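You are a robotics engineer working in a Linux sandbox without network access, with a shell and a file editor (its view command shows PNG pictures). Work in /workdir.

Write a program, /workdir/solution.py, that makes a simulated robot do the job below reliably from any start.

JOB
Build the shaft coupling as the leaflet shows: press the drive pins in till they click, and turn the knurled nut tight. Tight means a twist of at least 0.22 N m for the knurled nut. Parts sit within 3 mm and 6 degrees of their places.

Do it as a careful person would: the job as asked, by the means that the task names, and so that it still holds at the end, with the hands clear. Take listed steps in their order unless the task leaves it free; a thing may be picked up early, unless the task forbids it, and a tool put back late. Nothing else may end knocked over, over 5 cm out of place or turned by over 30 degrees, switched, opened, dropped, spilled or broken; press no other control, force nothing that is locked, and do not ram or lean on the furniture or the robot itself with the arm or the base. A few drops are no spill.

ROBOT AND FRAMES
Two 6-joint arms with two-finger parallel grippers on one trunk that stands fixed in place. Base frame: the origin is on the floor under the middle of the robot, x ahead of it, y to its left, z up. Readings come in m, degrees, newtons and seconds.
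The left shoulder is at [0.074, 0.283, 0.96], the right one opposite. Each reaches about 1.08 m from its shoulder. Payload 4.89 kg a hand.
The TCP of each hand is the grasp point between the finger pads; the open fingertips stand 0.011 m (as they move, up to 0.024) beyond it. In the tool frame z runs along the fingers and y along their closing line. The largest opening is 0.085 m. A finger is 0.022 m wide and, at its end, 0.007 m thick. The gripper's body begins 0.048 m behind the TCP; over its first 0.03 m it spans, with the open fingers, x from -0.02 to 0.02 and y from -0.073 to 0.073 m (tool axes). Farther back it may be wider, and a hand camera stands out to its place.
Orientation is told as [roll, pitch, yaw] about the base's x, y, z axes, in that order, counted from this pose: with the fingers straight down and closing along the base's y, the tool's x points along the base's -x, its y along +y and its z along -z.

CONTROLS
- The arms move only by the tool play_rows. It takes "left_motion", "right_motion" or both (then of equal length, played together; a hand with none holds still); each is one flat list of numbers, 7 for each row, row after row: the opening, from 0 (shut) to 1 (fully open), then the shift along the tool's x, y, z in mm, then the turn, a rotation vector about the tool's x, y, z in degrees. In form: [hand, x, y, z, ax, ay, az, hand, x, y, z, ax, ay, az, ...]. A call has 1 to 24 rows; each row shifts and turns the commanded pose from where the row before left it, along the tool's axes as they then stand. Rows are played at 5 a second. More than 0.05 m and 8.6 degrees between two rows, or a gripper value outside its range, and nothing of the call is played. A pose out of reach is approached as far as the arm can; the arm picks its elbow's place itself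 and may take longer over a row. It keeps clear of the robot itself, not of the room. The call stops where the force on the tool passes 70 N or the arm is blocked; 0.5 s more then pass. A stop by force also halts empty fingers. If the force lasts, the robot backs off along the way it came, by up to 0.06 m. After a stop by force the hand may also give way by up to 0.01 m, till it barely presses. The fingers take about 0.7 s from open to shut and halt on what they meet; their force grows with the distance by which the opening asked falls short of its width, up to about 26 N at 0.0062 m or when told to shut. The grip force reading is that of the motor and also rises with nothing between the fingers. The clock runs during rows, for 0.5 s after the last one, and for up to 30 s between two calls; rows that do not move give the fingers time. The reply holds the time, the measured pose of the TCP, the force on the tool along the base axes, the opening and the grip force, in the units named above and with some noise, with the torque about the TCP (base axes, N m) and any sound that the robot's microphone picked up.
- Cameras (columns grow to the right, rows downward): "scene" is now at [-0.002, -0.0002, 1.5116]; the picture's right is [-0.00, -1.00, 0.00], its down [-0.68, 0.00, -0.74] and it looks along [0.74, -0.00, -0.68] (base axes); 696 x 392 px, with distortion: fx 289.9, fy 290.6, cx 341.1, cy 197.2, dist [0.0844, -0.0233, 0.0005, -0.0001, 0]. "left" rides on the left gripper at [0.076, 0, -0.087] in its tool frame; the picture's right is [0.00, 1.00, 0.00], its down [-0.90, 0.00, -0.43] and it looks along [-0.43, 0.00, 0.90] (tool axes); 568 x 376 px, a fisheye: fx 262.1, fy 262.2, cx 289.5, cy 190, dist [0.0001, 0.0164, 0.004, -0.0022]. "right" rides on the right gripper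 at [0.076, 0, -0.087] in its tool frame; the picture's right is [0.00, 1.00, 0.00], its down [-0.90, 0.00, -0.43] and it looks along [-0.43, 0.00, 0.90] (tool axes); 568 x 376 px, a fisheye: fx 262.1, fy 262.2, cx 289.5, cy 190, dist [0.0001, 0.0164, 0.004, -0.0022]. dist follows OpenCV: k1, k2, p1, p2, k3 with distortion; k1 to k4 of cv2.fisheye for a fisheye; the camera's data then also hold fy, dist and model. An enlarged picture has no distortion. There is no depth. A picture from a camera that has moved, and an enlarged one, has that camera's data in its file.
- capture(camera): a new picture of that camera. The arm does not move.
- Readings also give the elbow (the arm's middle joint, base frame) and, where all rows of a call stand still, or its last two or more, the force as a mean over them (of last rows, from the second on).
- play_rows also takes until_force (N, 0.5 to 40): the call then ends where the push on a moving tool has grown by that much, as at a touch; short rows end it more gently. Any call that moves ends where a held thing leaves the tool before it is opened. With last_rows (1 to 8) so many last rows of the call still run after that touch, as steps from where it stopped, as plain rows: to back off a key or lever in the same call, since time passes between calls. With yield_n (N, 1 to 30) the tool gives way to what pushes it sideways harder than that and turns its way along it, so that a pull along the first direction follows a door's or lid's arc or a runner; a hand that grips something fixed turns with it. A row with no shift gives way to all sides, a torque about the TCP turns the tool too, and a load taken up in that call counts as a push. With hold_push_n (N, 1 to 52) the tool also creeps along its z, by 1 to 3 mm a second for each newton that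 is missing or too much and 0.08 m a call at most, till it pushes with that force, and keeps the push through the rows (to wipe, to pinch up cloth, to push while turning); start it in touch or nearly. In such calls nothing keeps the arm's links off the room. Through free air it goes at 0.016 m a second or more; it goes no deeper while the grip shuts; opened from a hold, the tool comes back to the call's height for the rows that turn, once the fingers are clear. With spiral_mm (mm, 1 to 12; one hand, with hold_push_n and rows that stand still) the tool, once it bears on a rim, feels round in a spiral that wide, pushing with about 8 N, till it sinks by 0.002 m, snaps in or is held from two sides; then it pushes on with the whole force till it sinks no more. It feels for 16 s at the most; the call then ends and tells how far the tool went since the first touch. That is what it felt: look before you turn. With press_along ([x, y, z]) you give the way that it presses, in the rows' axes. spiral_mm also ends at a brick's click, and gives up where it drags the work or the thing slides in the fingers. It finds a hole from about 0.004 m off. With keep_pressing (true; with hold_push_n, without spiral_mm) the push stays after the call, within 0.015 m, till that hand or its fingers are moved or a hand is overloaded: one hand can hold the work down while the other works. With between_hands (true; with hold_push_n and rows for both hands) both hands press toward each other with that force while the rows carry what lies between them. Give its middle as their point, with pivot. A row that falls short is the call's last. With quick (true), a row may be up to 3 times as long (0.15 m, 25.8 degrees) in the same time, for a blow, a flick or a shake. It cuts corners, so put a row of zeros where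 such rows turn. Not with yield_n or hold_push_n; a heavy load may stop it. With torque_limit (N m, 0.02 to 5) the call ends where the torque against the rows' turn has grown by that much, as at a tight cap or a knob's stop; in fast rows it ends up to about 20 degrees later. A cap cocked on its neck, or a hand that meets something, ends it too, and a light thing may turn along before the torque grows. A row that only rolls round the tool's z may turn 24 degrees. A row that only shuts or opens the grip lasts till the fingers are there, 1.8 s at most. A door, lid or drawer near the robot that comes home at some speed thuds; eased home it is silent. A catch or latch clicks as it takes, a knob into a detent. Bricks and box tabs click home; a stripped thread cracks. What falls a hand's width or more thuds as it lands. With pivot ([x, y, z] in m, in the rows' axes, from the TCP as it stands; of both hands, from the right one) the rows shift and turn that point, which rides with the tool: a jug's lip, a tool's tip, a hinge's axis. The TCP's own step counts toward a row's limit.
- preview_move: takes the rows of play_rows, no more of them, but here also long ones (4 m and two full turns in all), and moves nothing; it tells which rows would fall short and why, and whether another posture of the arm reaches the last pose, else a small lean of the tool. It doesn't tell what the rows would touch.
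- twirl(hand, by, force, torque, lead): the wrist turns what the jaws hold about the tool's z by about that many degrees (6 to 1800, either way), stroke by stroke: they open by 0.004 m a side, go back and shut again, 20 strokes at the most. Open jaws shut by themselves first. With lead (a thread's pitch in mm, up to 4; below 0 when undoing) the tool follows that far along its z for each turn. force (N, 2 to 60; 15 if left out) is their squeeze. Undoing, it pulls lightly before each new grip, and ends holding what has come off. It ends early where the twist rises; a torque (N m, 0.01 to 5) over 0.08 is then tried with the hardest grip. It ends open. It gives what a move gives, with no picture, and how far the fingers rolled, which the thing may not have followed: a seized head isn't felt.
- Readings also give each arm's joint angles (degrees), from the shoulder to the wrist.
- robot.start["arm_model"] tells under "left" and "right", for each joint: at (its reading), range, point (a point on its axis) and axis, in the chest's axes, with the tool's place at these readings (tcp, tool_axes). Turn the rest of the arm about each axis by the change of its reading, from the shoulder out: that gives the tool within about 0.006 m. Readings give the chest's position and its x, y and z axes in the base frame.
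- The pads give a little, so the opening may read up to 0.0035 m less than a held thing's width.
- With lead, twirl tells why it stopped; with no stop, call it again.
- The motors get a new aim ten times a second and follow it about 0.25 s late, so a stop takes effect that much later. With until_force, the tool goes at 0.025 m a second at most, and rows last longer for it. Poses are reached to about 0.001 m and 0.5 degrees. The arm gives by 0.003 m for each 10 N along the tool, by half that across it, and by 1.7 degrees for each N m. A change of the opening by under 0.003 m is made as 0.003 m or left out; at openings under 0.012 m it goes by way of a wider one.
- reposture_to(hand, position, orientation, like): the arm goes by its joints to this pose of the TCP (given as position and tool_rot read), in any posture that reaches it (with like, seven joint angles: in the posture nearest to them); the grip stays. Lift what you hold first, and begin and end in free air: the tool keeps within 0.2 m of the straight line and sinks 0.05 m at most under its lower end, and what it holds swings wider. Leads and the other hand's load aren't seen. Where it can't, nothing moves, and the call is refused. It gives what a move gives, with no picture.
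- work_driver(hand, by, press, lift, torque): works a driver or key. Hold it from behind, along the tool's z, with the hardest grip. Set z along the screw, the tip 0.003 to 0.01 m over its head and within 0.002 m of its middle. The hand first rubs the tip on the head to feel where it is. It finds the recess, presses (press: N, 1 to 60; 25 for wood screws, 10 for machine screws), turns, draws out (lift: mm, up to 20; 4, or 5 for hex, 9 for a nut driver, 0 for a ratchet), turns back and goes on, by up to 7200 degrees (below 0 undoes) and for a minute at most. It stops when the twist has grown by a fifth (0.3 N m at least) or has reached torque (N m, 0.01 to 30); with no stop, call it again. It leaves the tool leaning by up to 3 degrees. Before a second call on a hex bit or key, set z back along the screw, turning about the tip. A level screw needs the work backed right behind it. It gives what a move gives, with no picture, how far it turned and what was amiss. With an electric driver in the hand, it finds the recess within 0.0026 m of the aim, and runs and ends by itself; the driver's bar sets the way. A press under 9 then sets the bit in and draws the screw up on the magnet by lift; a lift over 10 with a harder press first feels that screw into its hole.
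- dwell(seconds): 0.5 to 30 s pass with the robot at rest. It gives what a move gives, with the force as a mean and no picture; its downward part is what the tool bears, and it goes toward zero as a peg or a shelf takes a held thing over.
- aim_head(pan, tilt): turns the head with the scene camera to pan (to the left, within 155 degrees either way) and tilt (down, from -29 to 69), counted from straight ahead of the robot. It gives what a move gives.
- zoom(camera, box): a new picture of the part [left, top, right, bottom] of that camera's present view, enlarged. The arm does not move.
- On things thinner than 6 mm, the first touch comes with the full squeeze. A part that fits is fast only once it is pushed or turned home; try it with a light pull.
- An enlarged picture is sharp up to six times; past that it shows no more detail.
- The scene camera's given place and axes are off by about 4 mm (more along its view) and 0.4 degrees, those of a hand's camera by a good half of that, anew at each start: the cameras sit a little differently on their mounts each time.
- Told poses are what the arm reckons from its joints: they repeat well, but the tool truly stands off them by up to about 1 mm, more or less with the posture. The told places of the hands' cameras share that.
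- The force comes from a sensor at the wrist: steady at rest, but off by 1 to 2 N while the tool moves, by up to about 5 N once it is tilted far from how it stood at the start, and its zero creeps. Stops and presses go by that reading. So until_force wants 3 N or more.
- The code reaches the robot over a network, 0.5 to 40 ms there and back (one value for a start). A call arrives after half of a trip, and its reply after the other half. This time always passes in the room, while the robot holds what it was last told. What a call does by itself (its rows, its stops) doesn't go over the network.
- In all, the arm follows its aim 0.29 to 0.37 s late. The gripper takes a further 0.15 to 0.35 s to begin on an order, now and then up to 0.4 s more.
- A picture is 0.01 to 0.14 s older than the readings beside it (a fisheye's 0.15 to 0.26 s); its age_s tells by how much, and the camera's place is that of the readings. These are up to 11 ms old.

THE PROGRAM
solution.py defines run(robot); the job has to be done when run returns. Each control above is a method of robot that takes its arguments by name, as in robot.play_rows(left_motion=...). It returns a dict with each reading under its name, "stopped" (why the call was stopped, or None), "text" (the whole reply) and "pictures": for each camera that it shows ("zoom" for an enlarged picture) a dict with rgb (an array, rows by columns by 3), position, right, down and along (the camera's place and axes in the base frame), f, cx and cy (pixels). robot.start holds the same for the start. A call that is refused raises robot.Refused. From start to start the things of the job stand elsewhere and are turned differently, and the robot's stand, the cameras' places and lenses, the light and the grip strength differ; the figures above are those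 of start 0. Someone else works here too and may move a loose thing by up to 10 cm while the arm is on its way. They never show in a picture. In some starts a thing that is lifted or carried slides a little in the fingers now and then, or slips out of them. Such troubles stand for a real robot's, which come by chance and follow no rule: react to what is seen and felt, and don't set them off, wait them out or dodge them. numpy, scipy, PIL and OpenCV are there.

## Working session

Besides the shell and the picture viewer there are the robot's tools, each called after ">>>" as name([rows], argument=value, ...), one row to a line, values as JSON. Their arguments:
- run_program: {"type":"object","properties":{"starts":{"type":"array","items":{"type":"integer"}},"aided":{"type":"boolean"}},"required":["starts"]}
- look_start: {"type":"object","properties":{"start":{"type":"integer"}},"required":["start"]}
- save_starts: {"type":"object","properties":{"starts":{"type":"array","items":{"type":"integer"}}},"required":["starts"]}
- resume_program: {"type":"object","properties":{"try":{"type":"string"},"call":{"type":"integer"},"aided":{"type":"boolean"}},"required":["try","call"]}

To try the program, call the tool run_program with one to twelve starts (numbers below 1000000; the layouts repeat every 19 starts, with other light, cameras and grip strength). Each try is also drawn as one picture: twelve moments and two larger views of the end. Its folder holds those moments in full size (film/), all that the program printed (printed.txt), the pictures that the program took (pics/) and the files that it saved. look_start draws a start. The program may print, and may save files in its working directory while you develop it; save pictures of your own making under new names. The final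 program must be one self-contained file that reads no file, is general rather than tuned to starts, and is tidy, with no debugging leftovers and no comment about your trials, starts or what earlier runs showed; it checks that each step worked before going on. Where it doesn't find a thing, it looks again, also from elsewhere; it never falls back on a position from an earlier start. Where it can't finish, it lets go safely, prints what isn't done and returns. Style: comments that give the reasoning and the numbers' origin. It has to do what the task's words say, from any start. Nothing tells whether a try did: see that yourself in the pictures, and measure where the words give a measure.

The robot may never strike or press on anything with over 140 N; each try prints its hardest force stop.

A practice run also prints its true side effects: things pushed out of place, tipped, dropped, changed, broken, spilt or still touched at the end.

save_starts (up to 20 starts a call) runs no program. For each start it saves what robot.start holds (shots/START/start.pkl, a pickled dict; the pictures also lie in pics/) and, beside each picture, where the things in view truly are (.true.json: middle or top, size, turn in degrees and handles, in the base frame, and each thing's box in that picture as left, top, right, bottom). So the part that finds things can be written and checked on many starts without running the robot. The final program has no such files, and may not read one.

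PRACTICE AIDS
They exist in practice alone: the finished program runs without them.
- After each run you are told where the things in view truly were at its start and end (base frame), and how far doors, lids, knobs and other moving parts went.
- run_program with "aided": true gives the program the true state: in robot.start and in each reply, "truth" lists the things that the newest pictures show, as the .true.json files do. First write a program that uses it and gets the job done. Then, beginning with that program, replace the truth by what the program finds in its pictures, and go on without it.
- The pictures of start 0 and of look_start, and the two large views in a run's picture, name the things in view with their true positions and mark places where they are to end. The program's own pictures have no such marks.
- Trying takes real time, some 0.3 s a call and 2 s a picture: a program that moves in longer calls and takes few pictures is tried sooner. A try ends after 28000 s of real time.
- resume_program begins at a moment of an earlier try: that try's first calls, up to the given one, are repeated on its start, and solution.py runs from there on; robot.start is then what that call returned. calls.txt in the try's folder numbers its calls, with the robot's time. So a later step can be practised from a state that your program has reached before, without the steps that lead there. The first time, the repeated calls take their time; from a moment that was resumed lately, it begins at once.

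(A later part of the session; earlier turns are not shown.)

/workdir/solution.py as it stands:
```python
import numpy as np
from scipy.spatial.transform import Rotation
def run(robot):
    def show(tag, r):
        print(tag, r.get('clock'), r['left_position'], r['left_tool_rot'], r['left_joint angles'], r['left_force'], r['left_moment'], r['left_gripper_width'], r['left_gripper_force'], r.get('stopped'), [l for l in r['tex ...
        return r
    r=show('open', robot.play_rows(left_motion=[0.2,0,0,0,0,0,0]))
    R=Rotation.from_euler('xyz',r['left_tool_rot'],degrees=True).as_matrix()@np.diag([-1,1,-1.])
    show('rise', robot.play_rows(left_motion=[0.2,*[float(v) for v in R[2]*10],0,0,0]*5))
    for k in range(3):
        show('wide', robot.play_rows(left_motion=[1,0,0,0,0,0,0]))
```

```bash
cd /workdir && cat build.sh && wc -l src/*.py dev/*.py && cat src/a_geometry.py
```

```text
#!/bin/bash
# usage: build.sh extra.py ...   (concatenates the sources and any extra files into solution.py)
cd /workdir; cat src/[a-z]_*.py "$@" > solution.py; python3 -m py_compile solution.py
   382 src/a_geometry.py
   205 src/b_vision.py
   251 src/c_bench.py
   130 src/d_robot.py
   224 src/e_planner.py
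   503 src/f_job.py
    30 dev/collect.py
    36 dev/debug.py
     9 dev/ed.py
     4 dev/load.py
    22 dev/nut.py
    11 dev/probe.py
    19 dev/resume.py
    10 dev/show_survey.py
    21 dev/state.py
    23 dev/summary.py
    22 dev/t_edge.py
    21 dev/t_held.py
     6 dev/t_kin.py
    22 dev/t_label.py
    42 dev/t_plan.py
     9 dev/t_reg.py
    38 dev/t_survey.py
  2040 total
import functools
import itertools
from collections import namedtuple

import cv2
import numpy as np
from scipy.optimize import least_squares
from scipy.spatial.transform import Rotation

MM = 1e-3
X, Y, Z = np.eye(3)
HANDS = ("left", "right")
FINGERS_DOWN = np.diag([-1.0, 1.0, -1.0])  # the tool's axes at roll = pitch = yaw = 0


class Unfinished(Exception):
    """The job cannot go on; the text says why."""


# ---------------------------------------------------------------- poses


def unit(v):
    return v / np.maximum(np.linalg.norm(v, axis=-1, keepdims=True), 1e-12)


def heading(degrees):
    return np.array([np.cos(np.radians(degrees)), np.sin(np.radians(degrees)), 0.0])


def azimuth(v):
    return np.degrees(np.arctan2(v[1], v[0]))


def wrap(degrees, period=360.0):
    return (degrees + period / 2) % period - period / 2


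def rot(vector):
    """Rotation matrix of a rotation vector in degrees."""
    return cv2.Rodrigues(np.radians(np.asarray(vector, float)))[0]


def rotvec(R):
    return Rotation.from_matrix(R).as_rotvec(degrees=True)


def swing(a, b):
    """The shortest rotation from direction a to direction b."""
    axis = np.cross(a, b)
    return rot(unit(axis) * np.degrees(np.arctan2(np.linalg.norm(axis), a @ b)))


def pose(p=(0, 0, 0), R=np.eye(3)):
    T = np.eye(4)
    T[:3, :3], T[:3, 3] = R, p
    return T


def inverse(T):
    return pose(-T[:3, :3].T @ T[:3, 3], T[:3, :3].T)


def apply(T, points):
    return points @ T[:3, :3].T + T[:3, 3]


def shifted(T, by):
    return pose(T[:3, 3] + by, T[:3, :3])


def turned(T, R, about):
    return pose(about + R @ (T[:3, 3] - about), R @ T[:3, :3])


def gap(a, b):
    """Level distance between two points."""
    return float(np.hypot(a[0] - b[0], a[1] - b[1]))


# ---------------------------------------------------------------- solids


class Box:
    def __init__(self, T, half):
        self.T, self.half = T, np.asarray(half, float)
        self.middle, self.radius = T[:3, 3], float(np.linalg.norm(self.half))

    @classmethod
    def between(cls, low, high):
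        low, high = np.array(low) * MM, np.array(high) * MM
        return cls(pose((low + high) / 2), np.abs(high - low) / 2)

    def moved(self, T):
        return Box(T @ self.T, self.half)

    def distance(self, points):
        d = np.abs((points - self.middle) @ self.T[:3, :3]) - self.half
        return np.linalg.norm(np.maximum(d, 0), axis=-1) + np.minimum(d.max(-1), 0)

    def hides(self, points, eye):
        start = (points - self.middle) @ self.T[:3, :3]
        way = (eye - points) @ self.T[:3, :3] + 1e-12
        a, b = (-self.half - start) / way, (self.half - start) / way
        enter, leave = np.minimum(a, b).max(1), np.maximum(a, b).min(1)
        return (enter < leave) & (leave > 0) & (enter < 1)

    def hulls(self, grow=0.0):
        return [apply(self.T, np.array(list(itertools.product((-1, 1), repeat=3))) * (self.half + grow))]

    def skin(self, spacing):
        grid = np.stack(np.meshgrid(*[np.linspace(-h, h, int(2 * h / spacing) + 2) for h in self.half]), -1)
        grid = grid.reshape(-1, 3)
        return apply(self.T, grid[(np.abs(grid) > self.half - 1e-9).any(1)])


def circle(radius, z, n, x=0.0, y=0.0):
    """Points on a level circle, and its tangents there."""
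    a = np.linspace(0, 2 * np.pi, n, endpoint=False)
    return (np.c_[x + radius * np.cos(a), y + radius * np.sin(a), np.full(n, z)],
            np.c_[-np.sin(a), np.cos(a), np.zeros(n)])


HOLE_CIRCLE = 44 * MM  # radius on which the base's and the hub's six holes lie


class Shape:
    """A turned part. Each profile lists (height, radius) in mm from the foot up: the outside,
    the bore, and the mouths of the six holes."""

    def __init__(self, outer, bore=(), holes=()):
        self.outer, self.bore, self.holes = (np.reshape(p, (-1, 2)) * MM for p in (outer, bore, holes))
        self.foot, self.top = self.outer[0, 0], self.outer[-1, 0]
        self.radius = self.outer[:, 1].max()
        self.walls = [(z0, z1, r0) for (z0, r0), (z1, r1) in zip(self.outer, self.outer[1:]) if r0 == r1]
        # For distances the part is a stack of drums that take in the chamfers at their ends.
        self.drums = [(max(self.foot, z0 - c0), min(self.top, z1 + c1), r) for z0, z1, r in self.walls
                      for c0, c1 in [(self._chamfer(z0, r, -1), self._chamfer(z1, r, 1))]]
        # Every corner of a profile is a circular edge between two faces.
        lines = [(np.zeros(3), self.outer, 1), (np.zeros(3), self.bore, -1)]
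        lines += [(HOLE_CIRCLE * heading(60 * k), self.holes, -1) for k in range(6)]
        edges = []
        for centre, profile, way in lines:
            steps = unit(np.diff(profile, axis=0))
            faces = [(-1, 0) if profile is not self.holes else (0, way), *(way * np.c_[-steps[:, 1], steps[:, 0]]), (1, 0)]
            for k, (z, r) in enumerate(profile):
                outward, tangents = circle(1, 0, int(np.clip(r / (0.18 * MM), 28, 100)))
                edges.append((centre + r * outward + z * Z, tangents,
                              np.stack([up * Z + out * outward for up, out in faces[k:k + 2]], 1)))
        self.points, self.tangents, self.faces = (np.concatenate(e) for e in zip(*edges))
        self.skin = np.vstack([circle(r, z, int(8 + r / MM))[0] for z0, z1, r in self.drums
                               for z in np.linspace(z0, z1, int((z1 - z0) / (8 * MM)) + 2)])

    def _chamfer(self, z, r, way):
        k = int(np.flatnonzero((self.outer[:, 0] == z) & (self.outer[:, 1] == r))[0]) + way
        return abs(self.outer[k, 0] - z) if 0 <= k < len(self.outer) else 0.0

    def contains(self, points):
        """Which points lie in the material, by more than a hair."""
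        hair = 0.04 * MM
        r, z = np.hypot(points[..., 0], points[..., 1]), points[..., 2]
        heights = self.outer[:, 0] + 1e-9 * np.arange(len(self.outer))
        limit = np.minimum(*(np.interp(z + d, heights, self.outer[:, 1], 0, 0) for d in (-hair, hair)))
        inside = r < limit - hair
        if len(self.bore):
            inside &= r > np.interp(z, *self.bore.T) + hair
        if len(self.holes):
            a = np.radians(wrap(np.degrees(np.arctan2(points[..., 1], points[..., 0])), 60))
            inside &= np.hypot(r * np.cos(a) - HOLE_CIRCLE, r * np.sin(a)) > np.interp(z, *self.holes.T) + hair
        return inside

    def edges(self, eye):
        """Points and tangents of all circular edges and of the walls' outlines as seen from eye,
        and which of them are contours: there the surface turns out of sight."""
        points, tangents = [self.points], [self.tangents]
        for z0, z1, r in self.walls:
            if np.hypot(*eye[:2]) > r:
                # Seen nearly end on, a wall's outline is short in the picture and counts for little.
                z = np.linspace(z0, z1, 2 + int((z1 - z0) / MM * np.hypot(*unit(eye)[:2])))
                for side in (-1, 1):
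                    a = azimuth(eye) + side * np.degrees(np.arccos(r / np.hypot(*eye[:2])))
                    points.append(r * heading(a) + z[:, None] * Z)
                    tangents.append(np.tile(Z, (len(z), 1)))
        contour = np.ones(sum(map(len, points)), bool)
        contour[:len(self.points)] = (self.faces * (eye - self.points)[:, None]).sum(2).prod(1) < 0
        return np.vstack(points), np.vstack(tangents), contour


def ring(radius, height, chamfer, bore, lead):
    return Shape([(0, radius - chamfer), (chamfer, radius), (height - chamfer, radius), (height, radius - chamfer)],
                 [(0, bore + lead), (lead, bore), (height - lead, bore), (height, bore + lead)])


# The parts' profiles, measured in enlarged pictures of the hand cameras. The base's heights
# count from the face of its flange.
SHAPES = {
    "base": Shape([(-18, 61), (-17, 62), (-1, 62), (0, 61), (0, 10), (50, 10), (52, 8), (52, 6), (71.5, 6),
                   (72.5, 5), (75, 5)], holes=[(-0.8, 5.3), (0, 6.1)]),
    "drive pin": Shape([(0, 4), (1, 5), (12, 5), (12, 7.6), (12.4, 8), (15.6, 8), (16, 7.6), (16, 6), (38, 6),
                        (40, 4)]),
    "rubber bush": ring(11, 22, 1.5, 6.3, 1),
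    "spacer ring": ring(19, 10, 0.6, 10.3, 1),
    "hub flange": Shape([(0, 61.4), (0.6, 62), (11.4, 62), (12, 61.4), (12, 25), (13, 24), (35, 24), (36, 23)],
                        [(0, 15.8), (1.5, 14.3), (35.2, 14.3), (36, 15.1)], [(11.4, 11.5), (12, 12.1)]),
    "collared bush": Shape([(0, 13), (1, 14), (30, 14), (30, 19.4), (30.6, 20), (37.4, 20), (38, 19.4)],
                           [(0, 11.5), (1.2, 10.3), (37.4, 10.3), (38, 10.9)]),
    "thick washer": ring(18, 9, 0.6, 6.4, 1),
    "knurled nut": ring(16.7, 16, 1.1, 6.2, 0.6),
}


class Part:
    """A turned part at a pose whose z runs from its foot to its top. A perched part rests on or
    against something else, not flat on the bench."""

    def __init__(self, kind, T, perched=False):
        self.kind, self.shape, self.T, self.perched = kind, SHAPES[kind], T, perched
        self.radius = float(np.hypot(self.shape.radius, (self.shape.top - self.shape.foot) / 2))

    @property
    def foot(self):
        return self.T[:3, 3]

    @property
    def axis(self):
        return self.T[:3, 2]

    @property
    def middle(self):
        return self.foot + self.axis * (self.shape.foot + self.shape.top) / 2

    def moved(self, T):
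        return Part(self.kind, T @ self.T, self.perched)

    def skin(self):
        return apply(self.T, self.shape.skin)

    def lowest(self):
        return self.foot[2] + min(z * self.axis[2] - r * np.hypot(*self.axis[:2]) for z, r in self.shape.outer)

    def hulls(self, grow=0.0):
        return [apply(self.T, np.vstack([circle(r + grow, z, 24)[0] for z in (z0 - grow, z1 + grow)]))
                for z0, z1, r in self.shape.drums]

    def distance(self, points):
        local = (points - self.foot) @ self.T[:3, :3]
        r, z = np.hypot(local[..., 0], local[..., 1]), local[..., 2]
        best = np.inf
        for z0, z1, radius in self.shape.drums:
            a, b = r - radius, np.maximum(z0 - z, z - z1)
            best = np.minimum(best, np.hypot(np.maximum(a, 0), np.maximum(b, 0)) + np.minimum(np.maximum(a, b), 0))
        return best

    def hides(self, points, eye):
        """Walks each line of sight through the part's bounding sphere, finely at first."""
        way = unit(eye - points)
        along = ((self.middle - points) * way).sum(1)
        reach2 = self.radius ** 2 - ((self.middle - points) ** 2).sum(1) + along ** 2
        reach = np.sqrt(np.maximum(reach2, 0))
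        near = (reach2 > 0) & (along + reach > 0)
        t0, t1 = np.maximum(along - reach, 0)[near, None], (along + reach)[near, None]
        t = t0 + (t1 - t0) * np.linspace(0.03, 1, 36) ** 2
        walk = points[near, None] + way[near, None] * t[..., None]
        hidden = np.zeros(len(points), bool)
        hidden[near] = self.shape.contains((walk - self.foot) @ self.T[:3, :3]).any(1)
        return hidden


def distances(points, things, most):
    """The least distance from the points to each of the things, up to most."""
    low, high = points.min(0), points.max(0)
    return [min(most, thing.distance(points).min())
            if np.linalg.norm(thing.middle - np.clip(thing.middle, low, high)) < thing.radius + most else most
            for thing in things]


def clearance(points, things, most=0.05):
    return min([most, *distances(points, things, most)])


# ---------------------------------------------------------------- the hand

FULL_OPENING = 0.085


def tip_reach(opening):
    """How far the fingertips stand beyond the TCP: they swing on links of 57.5 mm, which gives
    the 11 mm (open) to 24 mm that the manual names."""
    return np.sqrt(0.0575 ** 2 - (opening / 2 - 0.0057) ** 2) - 0.033


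def hand_boxes(opening):
    """The gripper in its tool frame (mm; from the manual, and from side views of the hand)."""
    w, tip = opening / 2 / MM, tip_reach(opening) / MM

    def link(y0, z0, y1, z1, half_width):
        R = rot(X * -np.degrees(np.arctan2(y1 - y0, z1 - z0)))
        return Box(pose(np.array([0, y0 + y1, z0 + z1]) / 2 * MM, R),
                   np.array([half_width, 6, np.hypot(y1 - y0, z1 - z0) / 2]) * MM)

    finger = [Box.between((-11, w, tip - 37.5), (11, w + 7, tip)),  # pad
              Box.between((-7.5, w + 7, tip - 40), (7.5, w + 13.5, tip - 6)),  # its backing
              Box.between((-13.5, w + 1, tip - 57), (13.5, w + 31, tip - 39)),  # knuckle
              link(13, -82, w + 6, tip - 52, 19.5), link(61, -84, w + 25, tip - 51, 13.5)]
    body = [Box.between((-18, -25, -70), (18, 25, -48)), Box.between((-18, -62, -100), (18, 62, -66)),
            Box.between((-52, -16, -120), (-30, 16, -82)),  # plug housing
            Box(pose(np.array([82, 0, -98]) * MM, rot(Y * -25.5)), np.array([17, 17, 17]) * MM),  # camera
            Box.between((35, -6, -120), (72, 6, -98))]  # its bracket
    return finger + [box.moved(pose(R=rot(Z * 180))) for box in finger] + body


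OPEN_HAND = hand_boxes(FULL_OPENING)


class HandModel:
    """Point clouds of the gripper's surface, kept by opening to the millimetre."""

    clouds = {}

    @classmethod
    def points(cls, opening):
        key = round(opening / MM)
        if key not in cls.clouds:
            boxes = hand_boxes(key * MM)
            fine = [box.skin(6 * MM) for k, box in enumerate(boxes) if k in (0, 1, 5, 6)]
            coarse = [box.skin(13 * MM) for k, box in enumerate(boxes) if k not in (0, 1, 5, 6)]
            barrel = [circle(38 * MM, z * MM, 16)[0] for z in range(-98, -243, -16)]
            cls.clouds[key] = np.vstack(fine), np.vstack(coarse + barrel)
        return cls.clouds[key]


class Kinematics:
    """Closed-form joints of one arm, in the posture in which the arms stand: elbow up, wrist
    behind the hand. The lengths come from the robot's own arm model."""

    def __init__(self, start, hand):
        model = start["arm_model"][hand]
        point, axis = np.array(model["point"]), np.array(model["axis"])
        self.root = point[0] + start["chest position"]
        self.side = -np.sign(axis[0][2])  # the two arms mirror each other
        self.limits = np.array(model["range"])[[0, 1, 3, 4, 5, 6]]
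        across = axis[1]
        self.upper = np.linalg.norm(np.cross(point[3] - point[1], across))
        self.fore = np.linalg.norm(np.cross(point[4] - point[3], across))
        self.offset = (point[5] - point[0]) @ across
        self.elbow_offset = (point[4] - point[0]) @ across
        self.wrist = abs((point[6] - point[5]) @ axis[5])
        self.hand = abs((np.array(model["tcp"]) - point[5]) @ axis[6])

    def solve(self, T, margin=1.0):
        """(joint angles, centres of the wrist's and forearm's housings), or None. With margin 1
        the elbow stays bent by 16 degrees and every joint 8 degrees off its stops."""
        z = T[:3, 2]
        wrist = T[:3, 3] - self.hand * z
        d = wrist - self.root
        if np.hypot(d[0], d[1]) < 0.25:
            return None
        plane = azimuth(d) - np.degrees(np.arcsin(self.offset / np.hypot(d[0], d[1])))
        out, across = heading(plane), heading(plane + 90)
        if abs(z @ across) > 0.9:  # too near the wrist's singular posture
            return None
        link = unit(np.cross(z, across))
        r, h = (d - self.wrist * link) @ out, (d - self.wrist * link)[2]
        cos_elbow = (r * r + h * h - self.upper ** 2 - self.fore ** 2) / (2 * self.upper * self.fore)
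        if cos_elbow > np.cos(np.radians(16 * margin)):
            return None
        elbow = np.arccos(max(cos_elbow, -1))
        shoulder = np.arctan2(r, h) - np.arctan2(self.fore * np.sin(elbow), self.upper + self.fore * cos_elbow)
        q = np.degrees([-self.side * np.radians(plane), shoulder, elbow,
                        shoulder + elbow + np.arctan2(link[2], link @ out),
                        np.pi / 2 + self.side * np.arcsin(z @ across),
                        self.side * np.arctan2(np.cross(link, T[:3, 0]) @ z, -link @ T[:3, 0])])
        if (q < self.limits[:, 0] + 8 * margin).any() or (q > self.limits[:, 1] - 8 * margin).any():
            return None
        first = wrist - self.wrist * link
        beside = first + (self.elbow_offset - self.offset) * across
        if q[4] > 100:  # the wrist folds the hand back beside its own housing, of some 65 mm radius
            housing = apply(inverse(T), np.linspace(first, beside + 0.06 * unit(beside - first), 8))
            if clearance(housing, OPEN_HAND, 0.1) < 0.095:
                return None
        bend = self.root + self.elbow_offset * across + self.upper * (np.sin(shoulder) * out + np.cos(shoulder) * Z)
        return q, np.vstack([wrist, first, (first + beside) / 2, np.linspace(beside, bend, 5)])
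```

```bash
cd /workdir && cat src/b_vision.py
```

```text
# ---------------------------------------------------------------- pictures


def sample(image, pixels):
    """Bilinear look-up of an image at pixels (..., 2)."""
    flat = np.ascontiguousarray(pixels.reshape(-1, pixels.shape[-2], 2), np.float32)
    return cv2.remap(image, flat, None, cv2.INTER_LINEAR).reshape(pixels.shape[:-1] + image.shape[2:])


def stitch(overview, tiles, f):
    """Lays enlarged pictures of a camera at rest into its overview, at focal length f. Each was
    exposed by itself, so each is brought to the overview's brightness."""
    centre = np.array([overview["cx"], overview["cy"]]) * f / overview["f"]
    size = tuple(int(n * f / overview["f"]) for n in overview["rgb"].shape[1::-1])

    def spread(picture):
        scale = f / picture["f"]
        M = np.c_[scale * np.eye(2), centre - scale * np.array([picture["cx"], picture["cy"]])]
        return cv2.warpAffine(np.float32(picture["rgb"]), M, size, borderValue=(np.nan,) * 3)

    rgb = whole = np.nan_to_num(spread(overview))
    for tile in map(spread, tiles):
        gain = np.nanmedian(((whole + 1) / (tile + 1))[::5, ::5], axis=(0, 1))
        rgb = np.where(np.isnan(tile), rgb, tile * gain)
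    return dict(overview, rgb=rgb, f=f, cx=centre[0], cy=centre[1])


def shrunk(picture, f):
    """The picture at focal length f, if it is larger than that."""
    scale = min(f / picture["f"], 1.0)
    rgb = cv2.resize(np.float32(picture["rgb"]), None, fx=scale, fy=scale, interpolation=cv2.INTER_AREA)
    cx, cy = ((picture[key] + 0.5) * scale - 0.5 for key in ("cx", "cy"))
    return dict(picture, rgb=rgb, f=picture["f"] * scale, cx=cx, cy=cy)


def gradient_tensor(image):
    """(xx, xy, yy) of the gradient over all channels, and the level of the grain: most of a picture
    is plain, so its median gradient is grain."""
    gx, gy = cv2.Sobel(image, -1, 1, 0) / 8, cv2.Sobel(image, -1, 0, 1) / 8
    xx, xy, yy = (gx * gx).sum(2), (gx * gy).sum(2), (gy * gy).sum(2)
    return np.dstack([xx, xy, yy]), 4 * float(np.median(xx + yy)) + 1.5


def morph(mask, operation, pixels):
    size = 2 * int(round(pixels / 2)) + 1
    return cv2.morphologyEx(mask.astype(np.uint8), operation, np.ones((size, size), np.uint8)) > 0


def largest_patch(mask):
    """The pixels (column, row) of the largest connected patch of a mask."""
    count, labels, stats, _ = cv2.connectedComponentsWithStats(mask.astype(np.uint8))
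    if count < 2:
        return np.zeros((0, 2), int)
    return np.argwhere(labels == 1 + stats[1:, cv2.CC_STAT_AREA].argmax())[:, ::-1]


def hull(points):
    return cv2.convexHull(np.ascontiguousarray(points[:, :2], np.float32))[:, 0]


class View:
    """An enlarged (hence undistorted) picture, with its camera and its edge maps."""

    def __init__(self, picture, mount=np.eye(4), hiders=()):
        self.rgb = np.asarray(picture["rgb"], np.float32)
        self.f, self.centre = picture["f"], np.array([picture["cx"], picture["cy"]])
        axes = np.array([picture["right"], picture["down"], picture["along"]]).T
        self.told = pose(picture["position"], Rotation.from_matrix(axes).as_matrix())
        self.set_mount(mount)
        self.hiders = list(hiders)
        smooth = cv2.GaussianBlur(self.rgb, (0, 0), 1.0)
        self.tensor, self.grain = gradient_tensor(smooth)
        # For finding things, a wider blur is taken off, which drops the soft shadows, and hue is
        # stressed: polished steel differs from the bench in hue more surely than in brightness.
        steps = (smooth - 0.6 * cv2.GaussianBlur(self.rgb, (0, 0), 4.0)) @ np.float32(3.5 * np.eye(3) - 2.5 / 3)
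        tensor, grain = gradient_tensor(steps)
        xx, xy, yy = np.moveaxis(tensor, -1, 0)
        # Edges well above the grain count alike: (cos, sin) of twice their normal's angle.
        self.lines = np.dstack([xx - yy, 2 * xy]) / (xx + yy + grain + 10)[..., None]
        self.soft_lines = cv2.GaussianBlur(self.lines, (0, 0), 1.0)

    def set_mount(self, mount):
        """mount: the camera's true pose within its told one."""
        self.T = self.told @ mount
        self.eye = self.T[:3, 3]

    def project(self, points):
        local = (points - self.eye) @ self.T[:3, :3]
        return local[..., :2] / np.maximum(local[..., 2:], 1e-3) * self.f + self.centre

    def on_plane(self, pixels, height):
        way = (np.asarray(pixels, float) - self.centre) / self.f @ self.T[:3, :2].T + self.T[:3, 2]
        return self.eye + way * (height - self.eye[2]) / np.minimum(way[..., 2:], -1e-3)

    def pixel_size(self, point):
        return float((point - self.eye) @ self.T[:3, 2]) / self.f

    def shows(self, points, hiders=(), border=4):
        pixels = self.project(points)
        seen = ((pixels > border) & (pixels < np.array(self.rgb.shape[1::-1]) - 1 - border)).all(1)
        for thing in [*self.hiders, *hiders]:
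            seen[seen] = ~thing.hides(points[seen], self.eye)
        return seen

    def cover(self, things, grow=0.0):
        """The mask of what the things, grown by so much, cover in the picture."""
        mask = np.zeros(self.rgb.shape[:2], np.uint8)
        for thing in things:
            for points in thing.hulls(grow):
                cv2.fillConvexPoly(mask, np.int32(hull(np.clip(self.project(points), -2e4, 2e4)).round()), 1)
        return mask > 0

    def outline(self, parts, hiders=(), stride=1):
        """The visible edge points of the parts, the edges' normals in the picture, and weights:
        a contour always shows, a crease only where its faces are lit differently."""
        edges = []
        for part in parts:
            points, tangents, contour = part.shape.edges(apply(inverse(part.T), self.eye))
            edges.append((apply(part.T, points), tangents @ part.T[:3, :3].T, np.where(contour, 1, 0.2)))
        points, tangents, weights = (np.concatenate(e)[::stride] for e in zip(*edges))
        seen = self.shows(points, [*hiders, *parts])
        points, tangents = points[seen], tangents[seen]
        along = unit(self.project(points + 0.01 * MM * tangents) - self.project(points))
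        return points, np.c_[-along[:, 1], along[:, 0]], weights[seen]

    @staticmethod
    def agreement(pixels, normals, weights, lines):
        """Mean agreement, -1 to 1, of the picture's edges with the expected ones."""
        doubled = np.c_[normals[:, 0] ** 2 - normals[:, 1] ** 2, 2 * normals[:, 0] * normals[:, 1]]
        return (sample(lines, pixels) * np.float32(doubled * weights[:, None])).sum((-2, -1)) / weights.sum()

    def score(self, parts, hiders=()):
        points, normals, weights = self.outline(parts, hiders)
        return float(self.agreement(self.project(points), normals, weights, self.lines)) if len(points) > 20 else 0.0

    def search(self, parts, span, hiders=(), ways=(X, Y), tint=None):
        """(score, shift): the shift along two ways, within span, that best lays the parts' edges on
        the picture's, and, given a map of their hue (0 to 1), the parts on that hue."""
        points, normals, weights = self.outline(parts, hiders, 1 + sum(len(p.shape.points) for p in parts) // 400)
        if len(points) < 15:
            return -1.0, np.zeros(3)
        pixels, grids = self.project(points), []
        rates = [(self.project(points + way * MM) - pixels) / MM for way in ways]
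        for rate in rates:
            n = int(span * np.linalg.norm(rate, axis=1).mean() / 2) + 1  # steps of two pixels
            grids.append(np.linspace(-span, span, 2 * min(n, 45) + 1))
        shifts = np.stack(np.meshgrid(*grids), -1).reshape(-1, 2)
        moved = np.float32(pixels) + np.tensordot(np.float32(shifts), np.float32(rates), 1)
        scores = self.agreement(moved, normals, weights, self.soft_lines)
        if tint is not None:
            scores += 0.5 * sample(tint, 0.7 * moved + 0.3 * moved.mean(1, keepdims=True)).mean(1)
        return float(scores.max()), shifts[scores.argmax()] @ np.array(ways)

    def match(self, points, normals, reach):
        """For each edge point the nearest strong edge along its normal: (found, pixels)."""
        steps = np.arange(-reach, reach + 0.1, 0.5)
        pixels = self.project(points)
        xx, xy, yy = np.moveaxis(sample(self.tensor, pixels[:, None] + normals[:, None] * steps[:, None]), -1, 0)
        nx, ny = normals[:, :1], normals[:, 1:]
        power = xx * nx * nx + 2 * xy * nx * ny + yy * ny * ny
        strength = np.sqrt(np.maximum(power, 0))
        a, b, c = strength[:, :-2], strength[:, 1:-1], strength[:, 2:]
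        peak = (b > a) & (b >= c) & (power > np.maximum(self.grain, 0.7 * (xx + yy)))[:, 1:-1]
        k = np.argmax(peak * np.sqrt(b) * np.exp(-(steps[1:-1] / reach) ** 2), 1)
        a, b, c, found = (v[np.arange(len(k)), k] for v in (a, b, c, peak))
        offset = steps[k + 1] + 0.25 * (a - c) / np.minimum(a - 2 * b + c, -1e-6)
        return found, pixels + normals * offset[:, None]

    def refine(self, parts, slack, hiders=(), frame=np.eye(3), about=None):
        """The rigid motion that fits the parts' edges to the picture. slack: how far the parts may
        be off along (mm) and about (degrees) the frame's axes; 0 locks that freedom."""
        slack, total = np.asarray(slack, float), np.eye(4)
        free = np.flatnonzero(slack)
        about = parts[0].middle if about is None else about

        def motion(x):
            full = np.zeros(6)
            full[free] = x
            return shifted(turned(np.eye(4), rot(frame @ full[3:]), about), frame @ full[:3] * MM)

        x = np.zeros(len(free))
        for reach in (4, 3, 2, 2):
            points, normals, _ = self.outline([part.moved(total) for part in parts], hiders)
            if len(points) < 20:
                break
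            found, pixels = self.match(points, normals, reach)
            rest, pixels, normals = apply(inverse(total), points[found]), pixels[found], normals[found]
            x = robust_fit(lambda v: ((self.project(apply(motion(v), rest)) - pixels) * normals).sum(1),
                           x, slack[free], reach / 4)
            total = motion(x)
        return total


def robust_fit(errors, x, slack, spread):
    """Gauss-Newton with Cauchy weights on errors(x), in pixels; slack holds x near 0. Neighbouring
    edge points err together, so they are weighed as if good to 2 pixels each."""
    for _ in range(6):
        e = errors(x)
        J = np.transpose([(errors(x + 0.01 * d) - e) / 0.01 for d in np.eye(len(x))])
        weight = 0.25 / (1 + (e / spread) ** 2)
        x = x - np.linalg.solve(J.T @ (J * weight[:, None]) + np.diag(slack ** -2.0),
                                J.T @ (weight * e) + x / slack ** 2)
    return x
```

```bash
cd /workdir && cat src/c_bench.py
```

```text
# ---------------------------------------------------------------- the bench

USUAL_BENCH = 0.74  # a work bench's usual height; only a first guess, the hands' cameras measure it
MAT = 4 * MM  # the thickness of the mat under the base
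RACK = 20 * MM  # the height of the red rack
WITHIN_REACH = Box(pose([0.7, 0, USUAL_BENCH]), [0.45, 0.9, 0])  # shoulders at x = 0.07, arms 1.08 m long
NEEDED = {"drive pin": 6, "rubber bush": 6, "spacer ring": 1, "hub flange": 1, "collared bush": 1,
          "thick washer": 1, "knurled nut": 1}  # in the leaflet's order
# Hues as (log red/green, log blue/green) less those of the bench top, which cancels the light's
# and the camera's cast; and the parts that come in each, largest first.
HUES = {"bench": (0, 0), "grey": (0.15, 0.13), "brass": (0.46, -0.53), "rubber": (0.88, -0.66), "red": (1.2, 0.08)}
KINDS = {"rubber": ("rubber bush",), "brass": ("collared bush", "spacer ring"),
         "grey": ("hub flange", "knurled nut", "thick washer", "drive pin")}
HUE_OF = {kind: hue for hue, kinds in KINDS.items() for kind in kinds}
# The angles off upright at which a part can rest. A pin or a collared bush lies on its collar and
# one end; the plain rings are the same either way up.
LEANS = {"drive pin": (0, 95.1), "collared bush": (0, 78.5, 180), "hub flange": (0,),
         "rubber bush": (0, 90), "spacer ring": (0, 90), "thick washer": (0, 90), "knurled nut": (0, 90)}


def plumb_box(outline, low, high):
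    """The smallest upright box round a level outline."""
    (x, y), size, angle = cv2.minAreaRect(np.float32(outline / MM))
    return Box(pose([x * MM, y * MM, (low + high) / 2], rot(Z * angle)), [*np.array(size) * MM / 2, (high - low) / 2])


def straight_edge(pixels):
    """The line, in homogeneous form, on which most of a row of pixels lie."""
    points = np.c_[pixels, np.ones(len(pixels))]
    some = points[::len(points) // 16 + 1]
    lines = np.array([np.cross(a, b) for a, b in itertools.combinations(some, 2)])
    lines /= np.linalg.norm(lines[:, :2], axis=1, keepdims=True)
    return lines[np.minimum(np.abs(lines @ points.T), 3).sum(1).argmin()]


class Colours:
    """A picture's hue masks and its brightness, both judged against the bench top. plain masks a
    surface whose colour is the top's plus the offset."""

    def __init__(self, view, plain, offset=0.0):
        log = np.log(cv2.GaussianBlur(view.rgb, (0, 0), 1.0) + 6)
        colour = np.dstack([log[..., 0] - log[..., 1], log[..., 2] - log[..., 1], log[..., 1]])
        colour -= np.median(colour[plain][::7], axis=0) - offset
        nearest = np.argmin([(colour[..., 0] - r) ** 2 + (colour[..., 1] - b) ** 2 for r, b in HUES.values()], 0)
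        self.hue = {name: nearest == k for k, name in enumerate(HUES)}
        # Where a warm hue meets the green top, they blend into a grey fringe.
        self.hue["grey"] &= ~morph(nearest > 1, cv2.MORPH_DILATE, 7)
        self.colour, self.brightness = colour, colour[..., 2]


class Bench:
    """What is known of the bench: its furniture, the coupling so far, and the loose parts."""

    def __init__(self, view):
        self.height = USUAL_BENCH
        self.fitted, self.free_seats, self.loose, self.strange = [], [], [], []
        self.map_furniture(view)
        guesses = [Part("base", pose(self.mat.middle + Z * (MAT / 2 - SHAPES["base"].foot), rot(Z * yaw)))
                   for yaw in range(0, 60, 10)]
        _, shift, base = max(((*view.search([guess], 0.035), guess) for guess in guesses), key=lambda found: found[0])
        base = base.moved(pose(shift))
        self.base = base.moved(view.refine([base], (5, 5, 0, 0, 0, 5)))
        if view.score([self.base]) < 0.3:
            raise Unfinished("the base flange is not to be seen")

    def map_furniture(self, view):
        """Outlines the top, the mat, the rack and the leaflet in a picture of the whole bench."""
        colours = Colours(view, view.cover([Box(pose([0.8, 0, self.height]), [0.2, 0.5, 0])]))
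        top = hull(largest_patch(morph(colours.hue["bench"], cv2.MORPH_OPEN, 15)))
        self.top = plumb_box(view.on_plane(top, self.height)[:, :2], self.height - 0.03, self.height)
        on_top = view.cover([self.face()])

        def footprint(mask, height):
            # A block's footprint lies under its picture both at its foot's level and at its top's.
            patch = largest_patch(morph(morph(mask & on_top, cv2.MORPH_CLOSE, 25), cv2.MORPH_OPEN, 51))
            if not len(patch):
                raise Unfinished("the bench does not look as the leaflet's job needs it")
            low, high = (hull(view.on_plane(hull(patch), self.height + h) / MM) for h in (0, height))
            return plumb_box(cv2.intersectConvexConvex(low, high)[1][:, 0] * MM, self.height, self.height + height)

        self.mat = footprint(colours.hue["grey"] & (colours.brightness < -0.4), MAT)
        self.mat_colour = np.median(colours.colour[view.cover([self.mat]) & (colours.brightness < -0.4)], axis=0)
        self.rack = footprint(colours.hue["red"], RACK)
        self.leaflet = self.find_leaflet(view, colours)

    def find_leaflet(self, view, colours):
        """The bright card stands on its lower edge; its upper edge, as long, gives its lean."""
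        above = view.cover([Box(shifted(self.top.T, 0.2 * Z), self.top.half * [1, 0.9, 12])])
        white = colours.brightness > np.percentile(colours.brightness[above], 97) - 0.15
        patch = largest_patch(morph(white & above, cv2.MORPH_CLOSE, 9))
        sides = []
        for k, way in ((1, -1), (0, 1), (1, 1), (0, -1)):  # lower, left, upper and right side
            ordered = patch[np.argsort(way * patch[:, k])]
            sides.append(straight_edge(ordered[np.unique(ordered[:, 1 - k], return_index=True)[1]]))
        corners = np.cross(sides, np.roll(sides, 1, 0))
        corners = corners[:, :2] / corners[:, 2:]
        feet = view.on_plane(corners[:2], self.height)
        along = unit(feet[1] - feet[0])
        ways = np.array([np.cross(along, Z), Z])
        up = least_squares(lambda v: (view.project(feet + v @ ways) - corners[:1:-1]).ravel(), [0.1, 0.3]).x @ ways
        R = np.array([np.cross(along, unit(up)), along, unit(up)]).T
        half = [5 * MM, gap(*feet) / 2 + 3 * MM, np.linalg.norm(up) / 2 + 3 * MM]
        return Box(pose(feet.mean(0) + up / 2 + R[:, 0] * 4 * MM, R), half)

    def face(self):
        """The top's face, short of its rim."""
        return Box(shifted(self.top.T, Z * self.top.half[2]), self.top.half * [1, 1, 0] - [0.02, 0.02, 0])

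    def coupling(self):
        return [self.base, *self.fitted]

    def move_coupling(self, T):
        for part in self.coupling() + self.free_seats:
            part.T = T @ part.T

    def seats(self, kind):
        """The places on the coupling that are free for a part of that kind."""
        return [seat for seat in self.free_seats if seat.kind == kind]

    def things(self, but=()):
        """All that stands on the bench."""
        everything = [self.mat, self.rack, self.leaflet, *self.coupling(), *self.loose, *self.strange]
        return [thing for thing in everything if thing not in but]

    def level(self, point):
        """The height on which a part would rest there."""
        for block in (self.rack, self.mat):
            if block.distance(np.array([*point[:2], block.middle[2]])) <= 0:
                return block.middle[2] + block.half[2]
        return self.height

    def resting(self, kind, lean, yaw, point):
        """A part at rest with its middle over the point."""
        part = Part(kind, pose(R=rot(Z * yaw) @ rot(Y * lean)))
        return part.moved(pose([*(point - part.middle)[:2], self.level(point) - part.lowest()]))

    def survey(self, view):
        """Brings the loose parts up to date with all that the view shows."""
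        region = view.cover([self.face()]) & view.cover([WITHIN_REACH])
        region &= ~view.cover([*view.hiders, self.leaflet], 4 * MM)
        bare = region & ~view.cover([self.rack, *self.coupling(), *self.loose], 2 * MM)
        top, mat = bare & ~view.cover([self.mat]), bare & view.cover([self.mat])
        if bare.sum() < 2000:
            return
        colours = Colours(view, top) if top.sum() > 0.25 * mat.sum() else Colours(view, mat, self.mat_colour)
        # Grey on the dark mat counts only where it is brighter than the mat, or darker than a shadow.
        contrast = colours.brightness - (np.median(colours.brightness[mat]) if mat.sum() > 500 else self.mat_colour[2])
        colours.hue["grey"] &= ~view.cover([self.mat], 4 * MM) | (contrast > 0.3) | (contrast < -0.45)
        doubtful = []
        for part in list(self.loose):
            if not part.perched and view.shows(part.skin(), self.things(but=[part, self.mat])).mean() > 0.7:
                self.loose.remove(part)
                merit, again = self.fit(view, colours, [part], 9 * MM)
                self.loose += [again] if merit > 0.95 else []
                doubtful += [again] if 0.6 < merit <= 0.95 else []
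        self.strange = [thing for thing in self.strange if not view.shows(thing.middle[None], border=30)[0]]
        for hue, kinds in KINDS.items():
            known = self.fitted + self.loose + [self.base] * (hue == "grey")
            self.discover(view, colours, kinds, colours.hue[hue] & region & ~view.cover(known, 3.5 * MM))
        self.loose += [part for part in doubtful if clearance(part.skin(), self.loose) > 0]

    def discover(self, view, colours, kinds, mask):
        """Explains patch after patch of the mask by one of the kinds; the rest are strange things."""
        scale = view.pixel_size(view.on_plane(np.array(mask.shape[::-1]) / 2, self.height))
        mask = morph(morph(mask, cv2.MORPH_OPEN, 2.5 * MM / scale), cv2.MORPH_CLOSE, 6 * MM / scale)
        while len(patch := largest_patch(mask)):
            spot = view.on_plane(patch.mean(0), self.height)
            area, width = len(patch) * view.pixel_size(spot) ** 2, np.ptp(patch, axis=0).max() * view.pixel_size(spot)
            if area < 110 * MM ** 2:  # a third of a pin
                return
            best, found = 0.75, None
            for toppled, kind in itertools.product((False, True), kinds):
                # A patch holds a fifth of a part at the least, and a few of them at the most.
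                size = 2 * SHAPES[kind].radius * max(SHAPES[kind].top, SHAPES[kind].radius)
                if 0.2 < area / size < 6 and not (toppled and best > 1.2):
                    guesses = [self.resting(kind, lean, yaw, spot) for lean in LEANS[kind] if (lean > 0) == toppled
                               for yaw in self.yaws(kind, lean)]
                    guesses = [g.moved(pose(view.on_plane(patch.mean(0), g.middle[2]) - g.middle)) for g in guesses]
                    merit, part = self.fit(view, colours, guesses, width / 2, patch)
                    merit -= 0.2 * (toppled and kind != "drive pin")  # only pins topple easily
                    if merit > best:
                        best, found = merit, part
            if found:
                self.loose.append(found)
                mask &= ~view.cover([found], 3.5 * MM)
                continue
            mask[patch[:, 1], patch[:, 0]] = False
            box = plumb_box(view.on_plane(hull(patch), self.height + 5 * MM)[:, :2], self.height, self.height + 0.02)
            if box.half.min() > 4 * MM and box.radius < 0.1:  # neither a fringe nor furniture
                self.strange.append(box)

    @staticmethod
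    def yaws(kind, lean):
        if kind == "hub flange":
            return range(0, 60, 10)
        if lean == 90:  # either end of a ring may count as its top; the nearer one is easier to reach
            return range(90, 270, 15)
        return range(0, 360 if lean % 180 else 1, 15)

    def fit(self, view, colours, guesses, span, patch=None):
        """(merit, part) for the guess that fits best within span, or (0, None). The merit adds the
        agreement of the edges to how well the part and the patch of its hue cover each other."""
        best, found = 0, None
        if not guesses:
            return best, found
        kind, near = guesses[0].kind, guesses[0].middle
        others = [thing for thing in self.things(but=[self.mat]) if gap(thing.middle, near) < thing.radius + 0.1]
        hue = colours.hue[HUE_OF[kind]]
        tint = np.float32(hue)
        searched = sorted(((*view.search([g], span, others, tint=tint), g) for g in guesses), key=lambda s: -s[0])
        for _, shift, part in searched[:3]:
            part = part.moved(pose(shift))
            # If the search ended on another level, the part stands elsewhere on the line of sight.
            height = part.middle[2] + self.level(part.middle) - part.lowest()
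            part = part.moved(pose(view.on_plane(view.project(part.middle), height) - part.middle))
            turn = 8 if abs(part.axis[2]) < 0.9 or len(part.shape.holes) else 0
            part = part.moved(view.refine([part], (4, 4, 0, 0, 0, turn), others))
            covered = view.cover([part])
            if not covered.any() or clearance(part.skin(), [t for t in others if isinstance(t, Part)]) < -3 * MM:
                continue
            black = np.median(colours.brightness[covered]) < -0.75
            if HUE_OF[kind] == "grey" and black != (kind == "thick washer"):
                continue
            edges, fill = view.score([part], others), hue[covered].mean()
            share = 1 if patch is None else covered[patch[:, 1], patch[:, 0]].mean()
            if DEBUG: print("   ", part.kind, part.middle.round(3), part.axis.round(2), "edges %.2f fill %.2f share %.2f" % (edges, fill, share))  # DEV
            if edges > 0.2 and share > 0.2 and edges + fill * share > best:
                best, found = edges + fill * share, part
        return best, found

    def hunt(self, view, kind, point, span, guesses=None):
        """Looks near the point for a part in any pose: one that has fallen on or against something."""
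        things = self.things(but=[self.mat, *self.strange])
        if guesses is None:
            heights = (self.level(point), self.base.foot[2]) + (self.base.foot[2] + 0.022,) * (not self.seats("hub flange"))
            guesses = [self.resting(kind, lean, yaw, point) for lean in LEANS[kind] for yaw in self.yaws(kind, lean)]
            guesses = [g.moved(pose(Z * (height - g.lowest()))) for g in guesses for height in heights]
        searched = sorted(((*view.search([g], span), g) for g in guesses), key=lambda s: -s[0])
        best, found = 0.4, None
        for _, shift, part in searched[:12]:
            part = part.moved(pose(shift))
            for _ in range(2):
                part = part.moved(view.refine([part], (3, 3, 3, 8, 8, 8), things))
            score = view.score([part], things)
            if score > best and clearance(part.skin(), things) > -2 * MM:
                best, found = score, part
        if found:
            self.loose.append(Part(kind, found.T, perched=True))
DEBUG = False  # DEV
```

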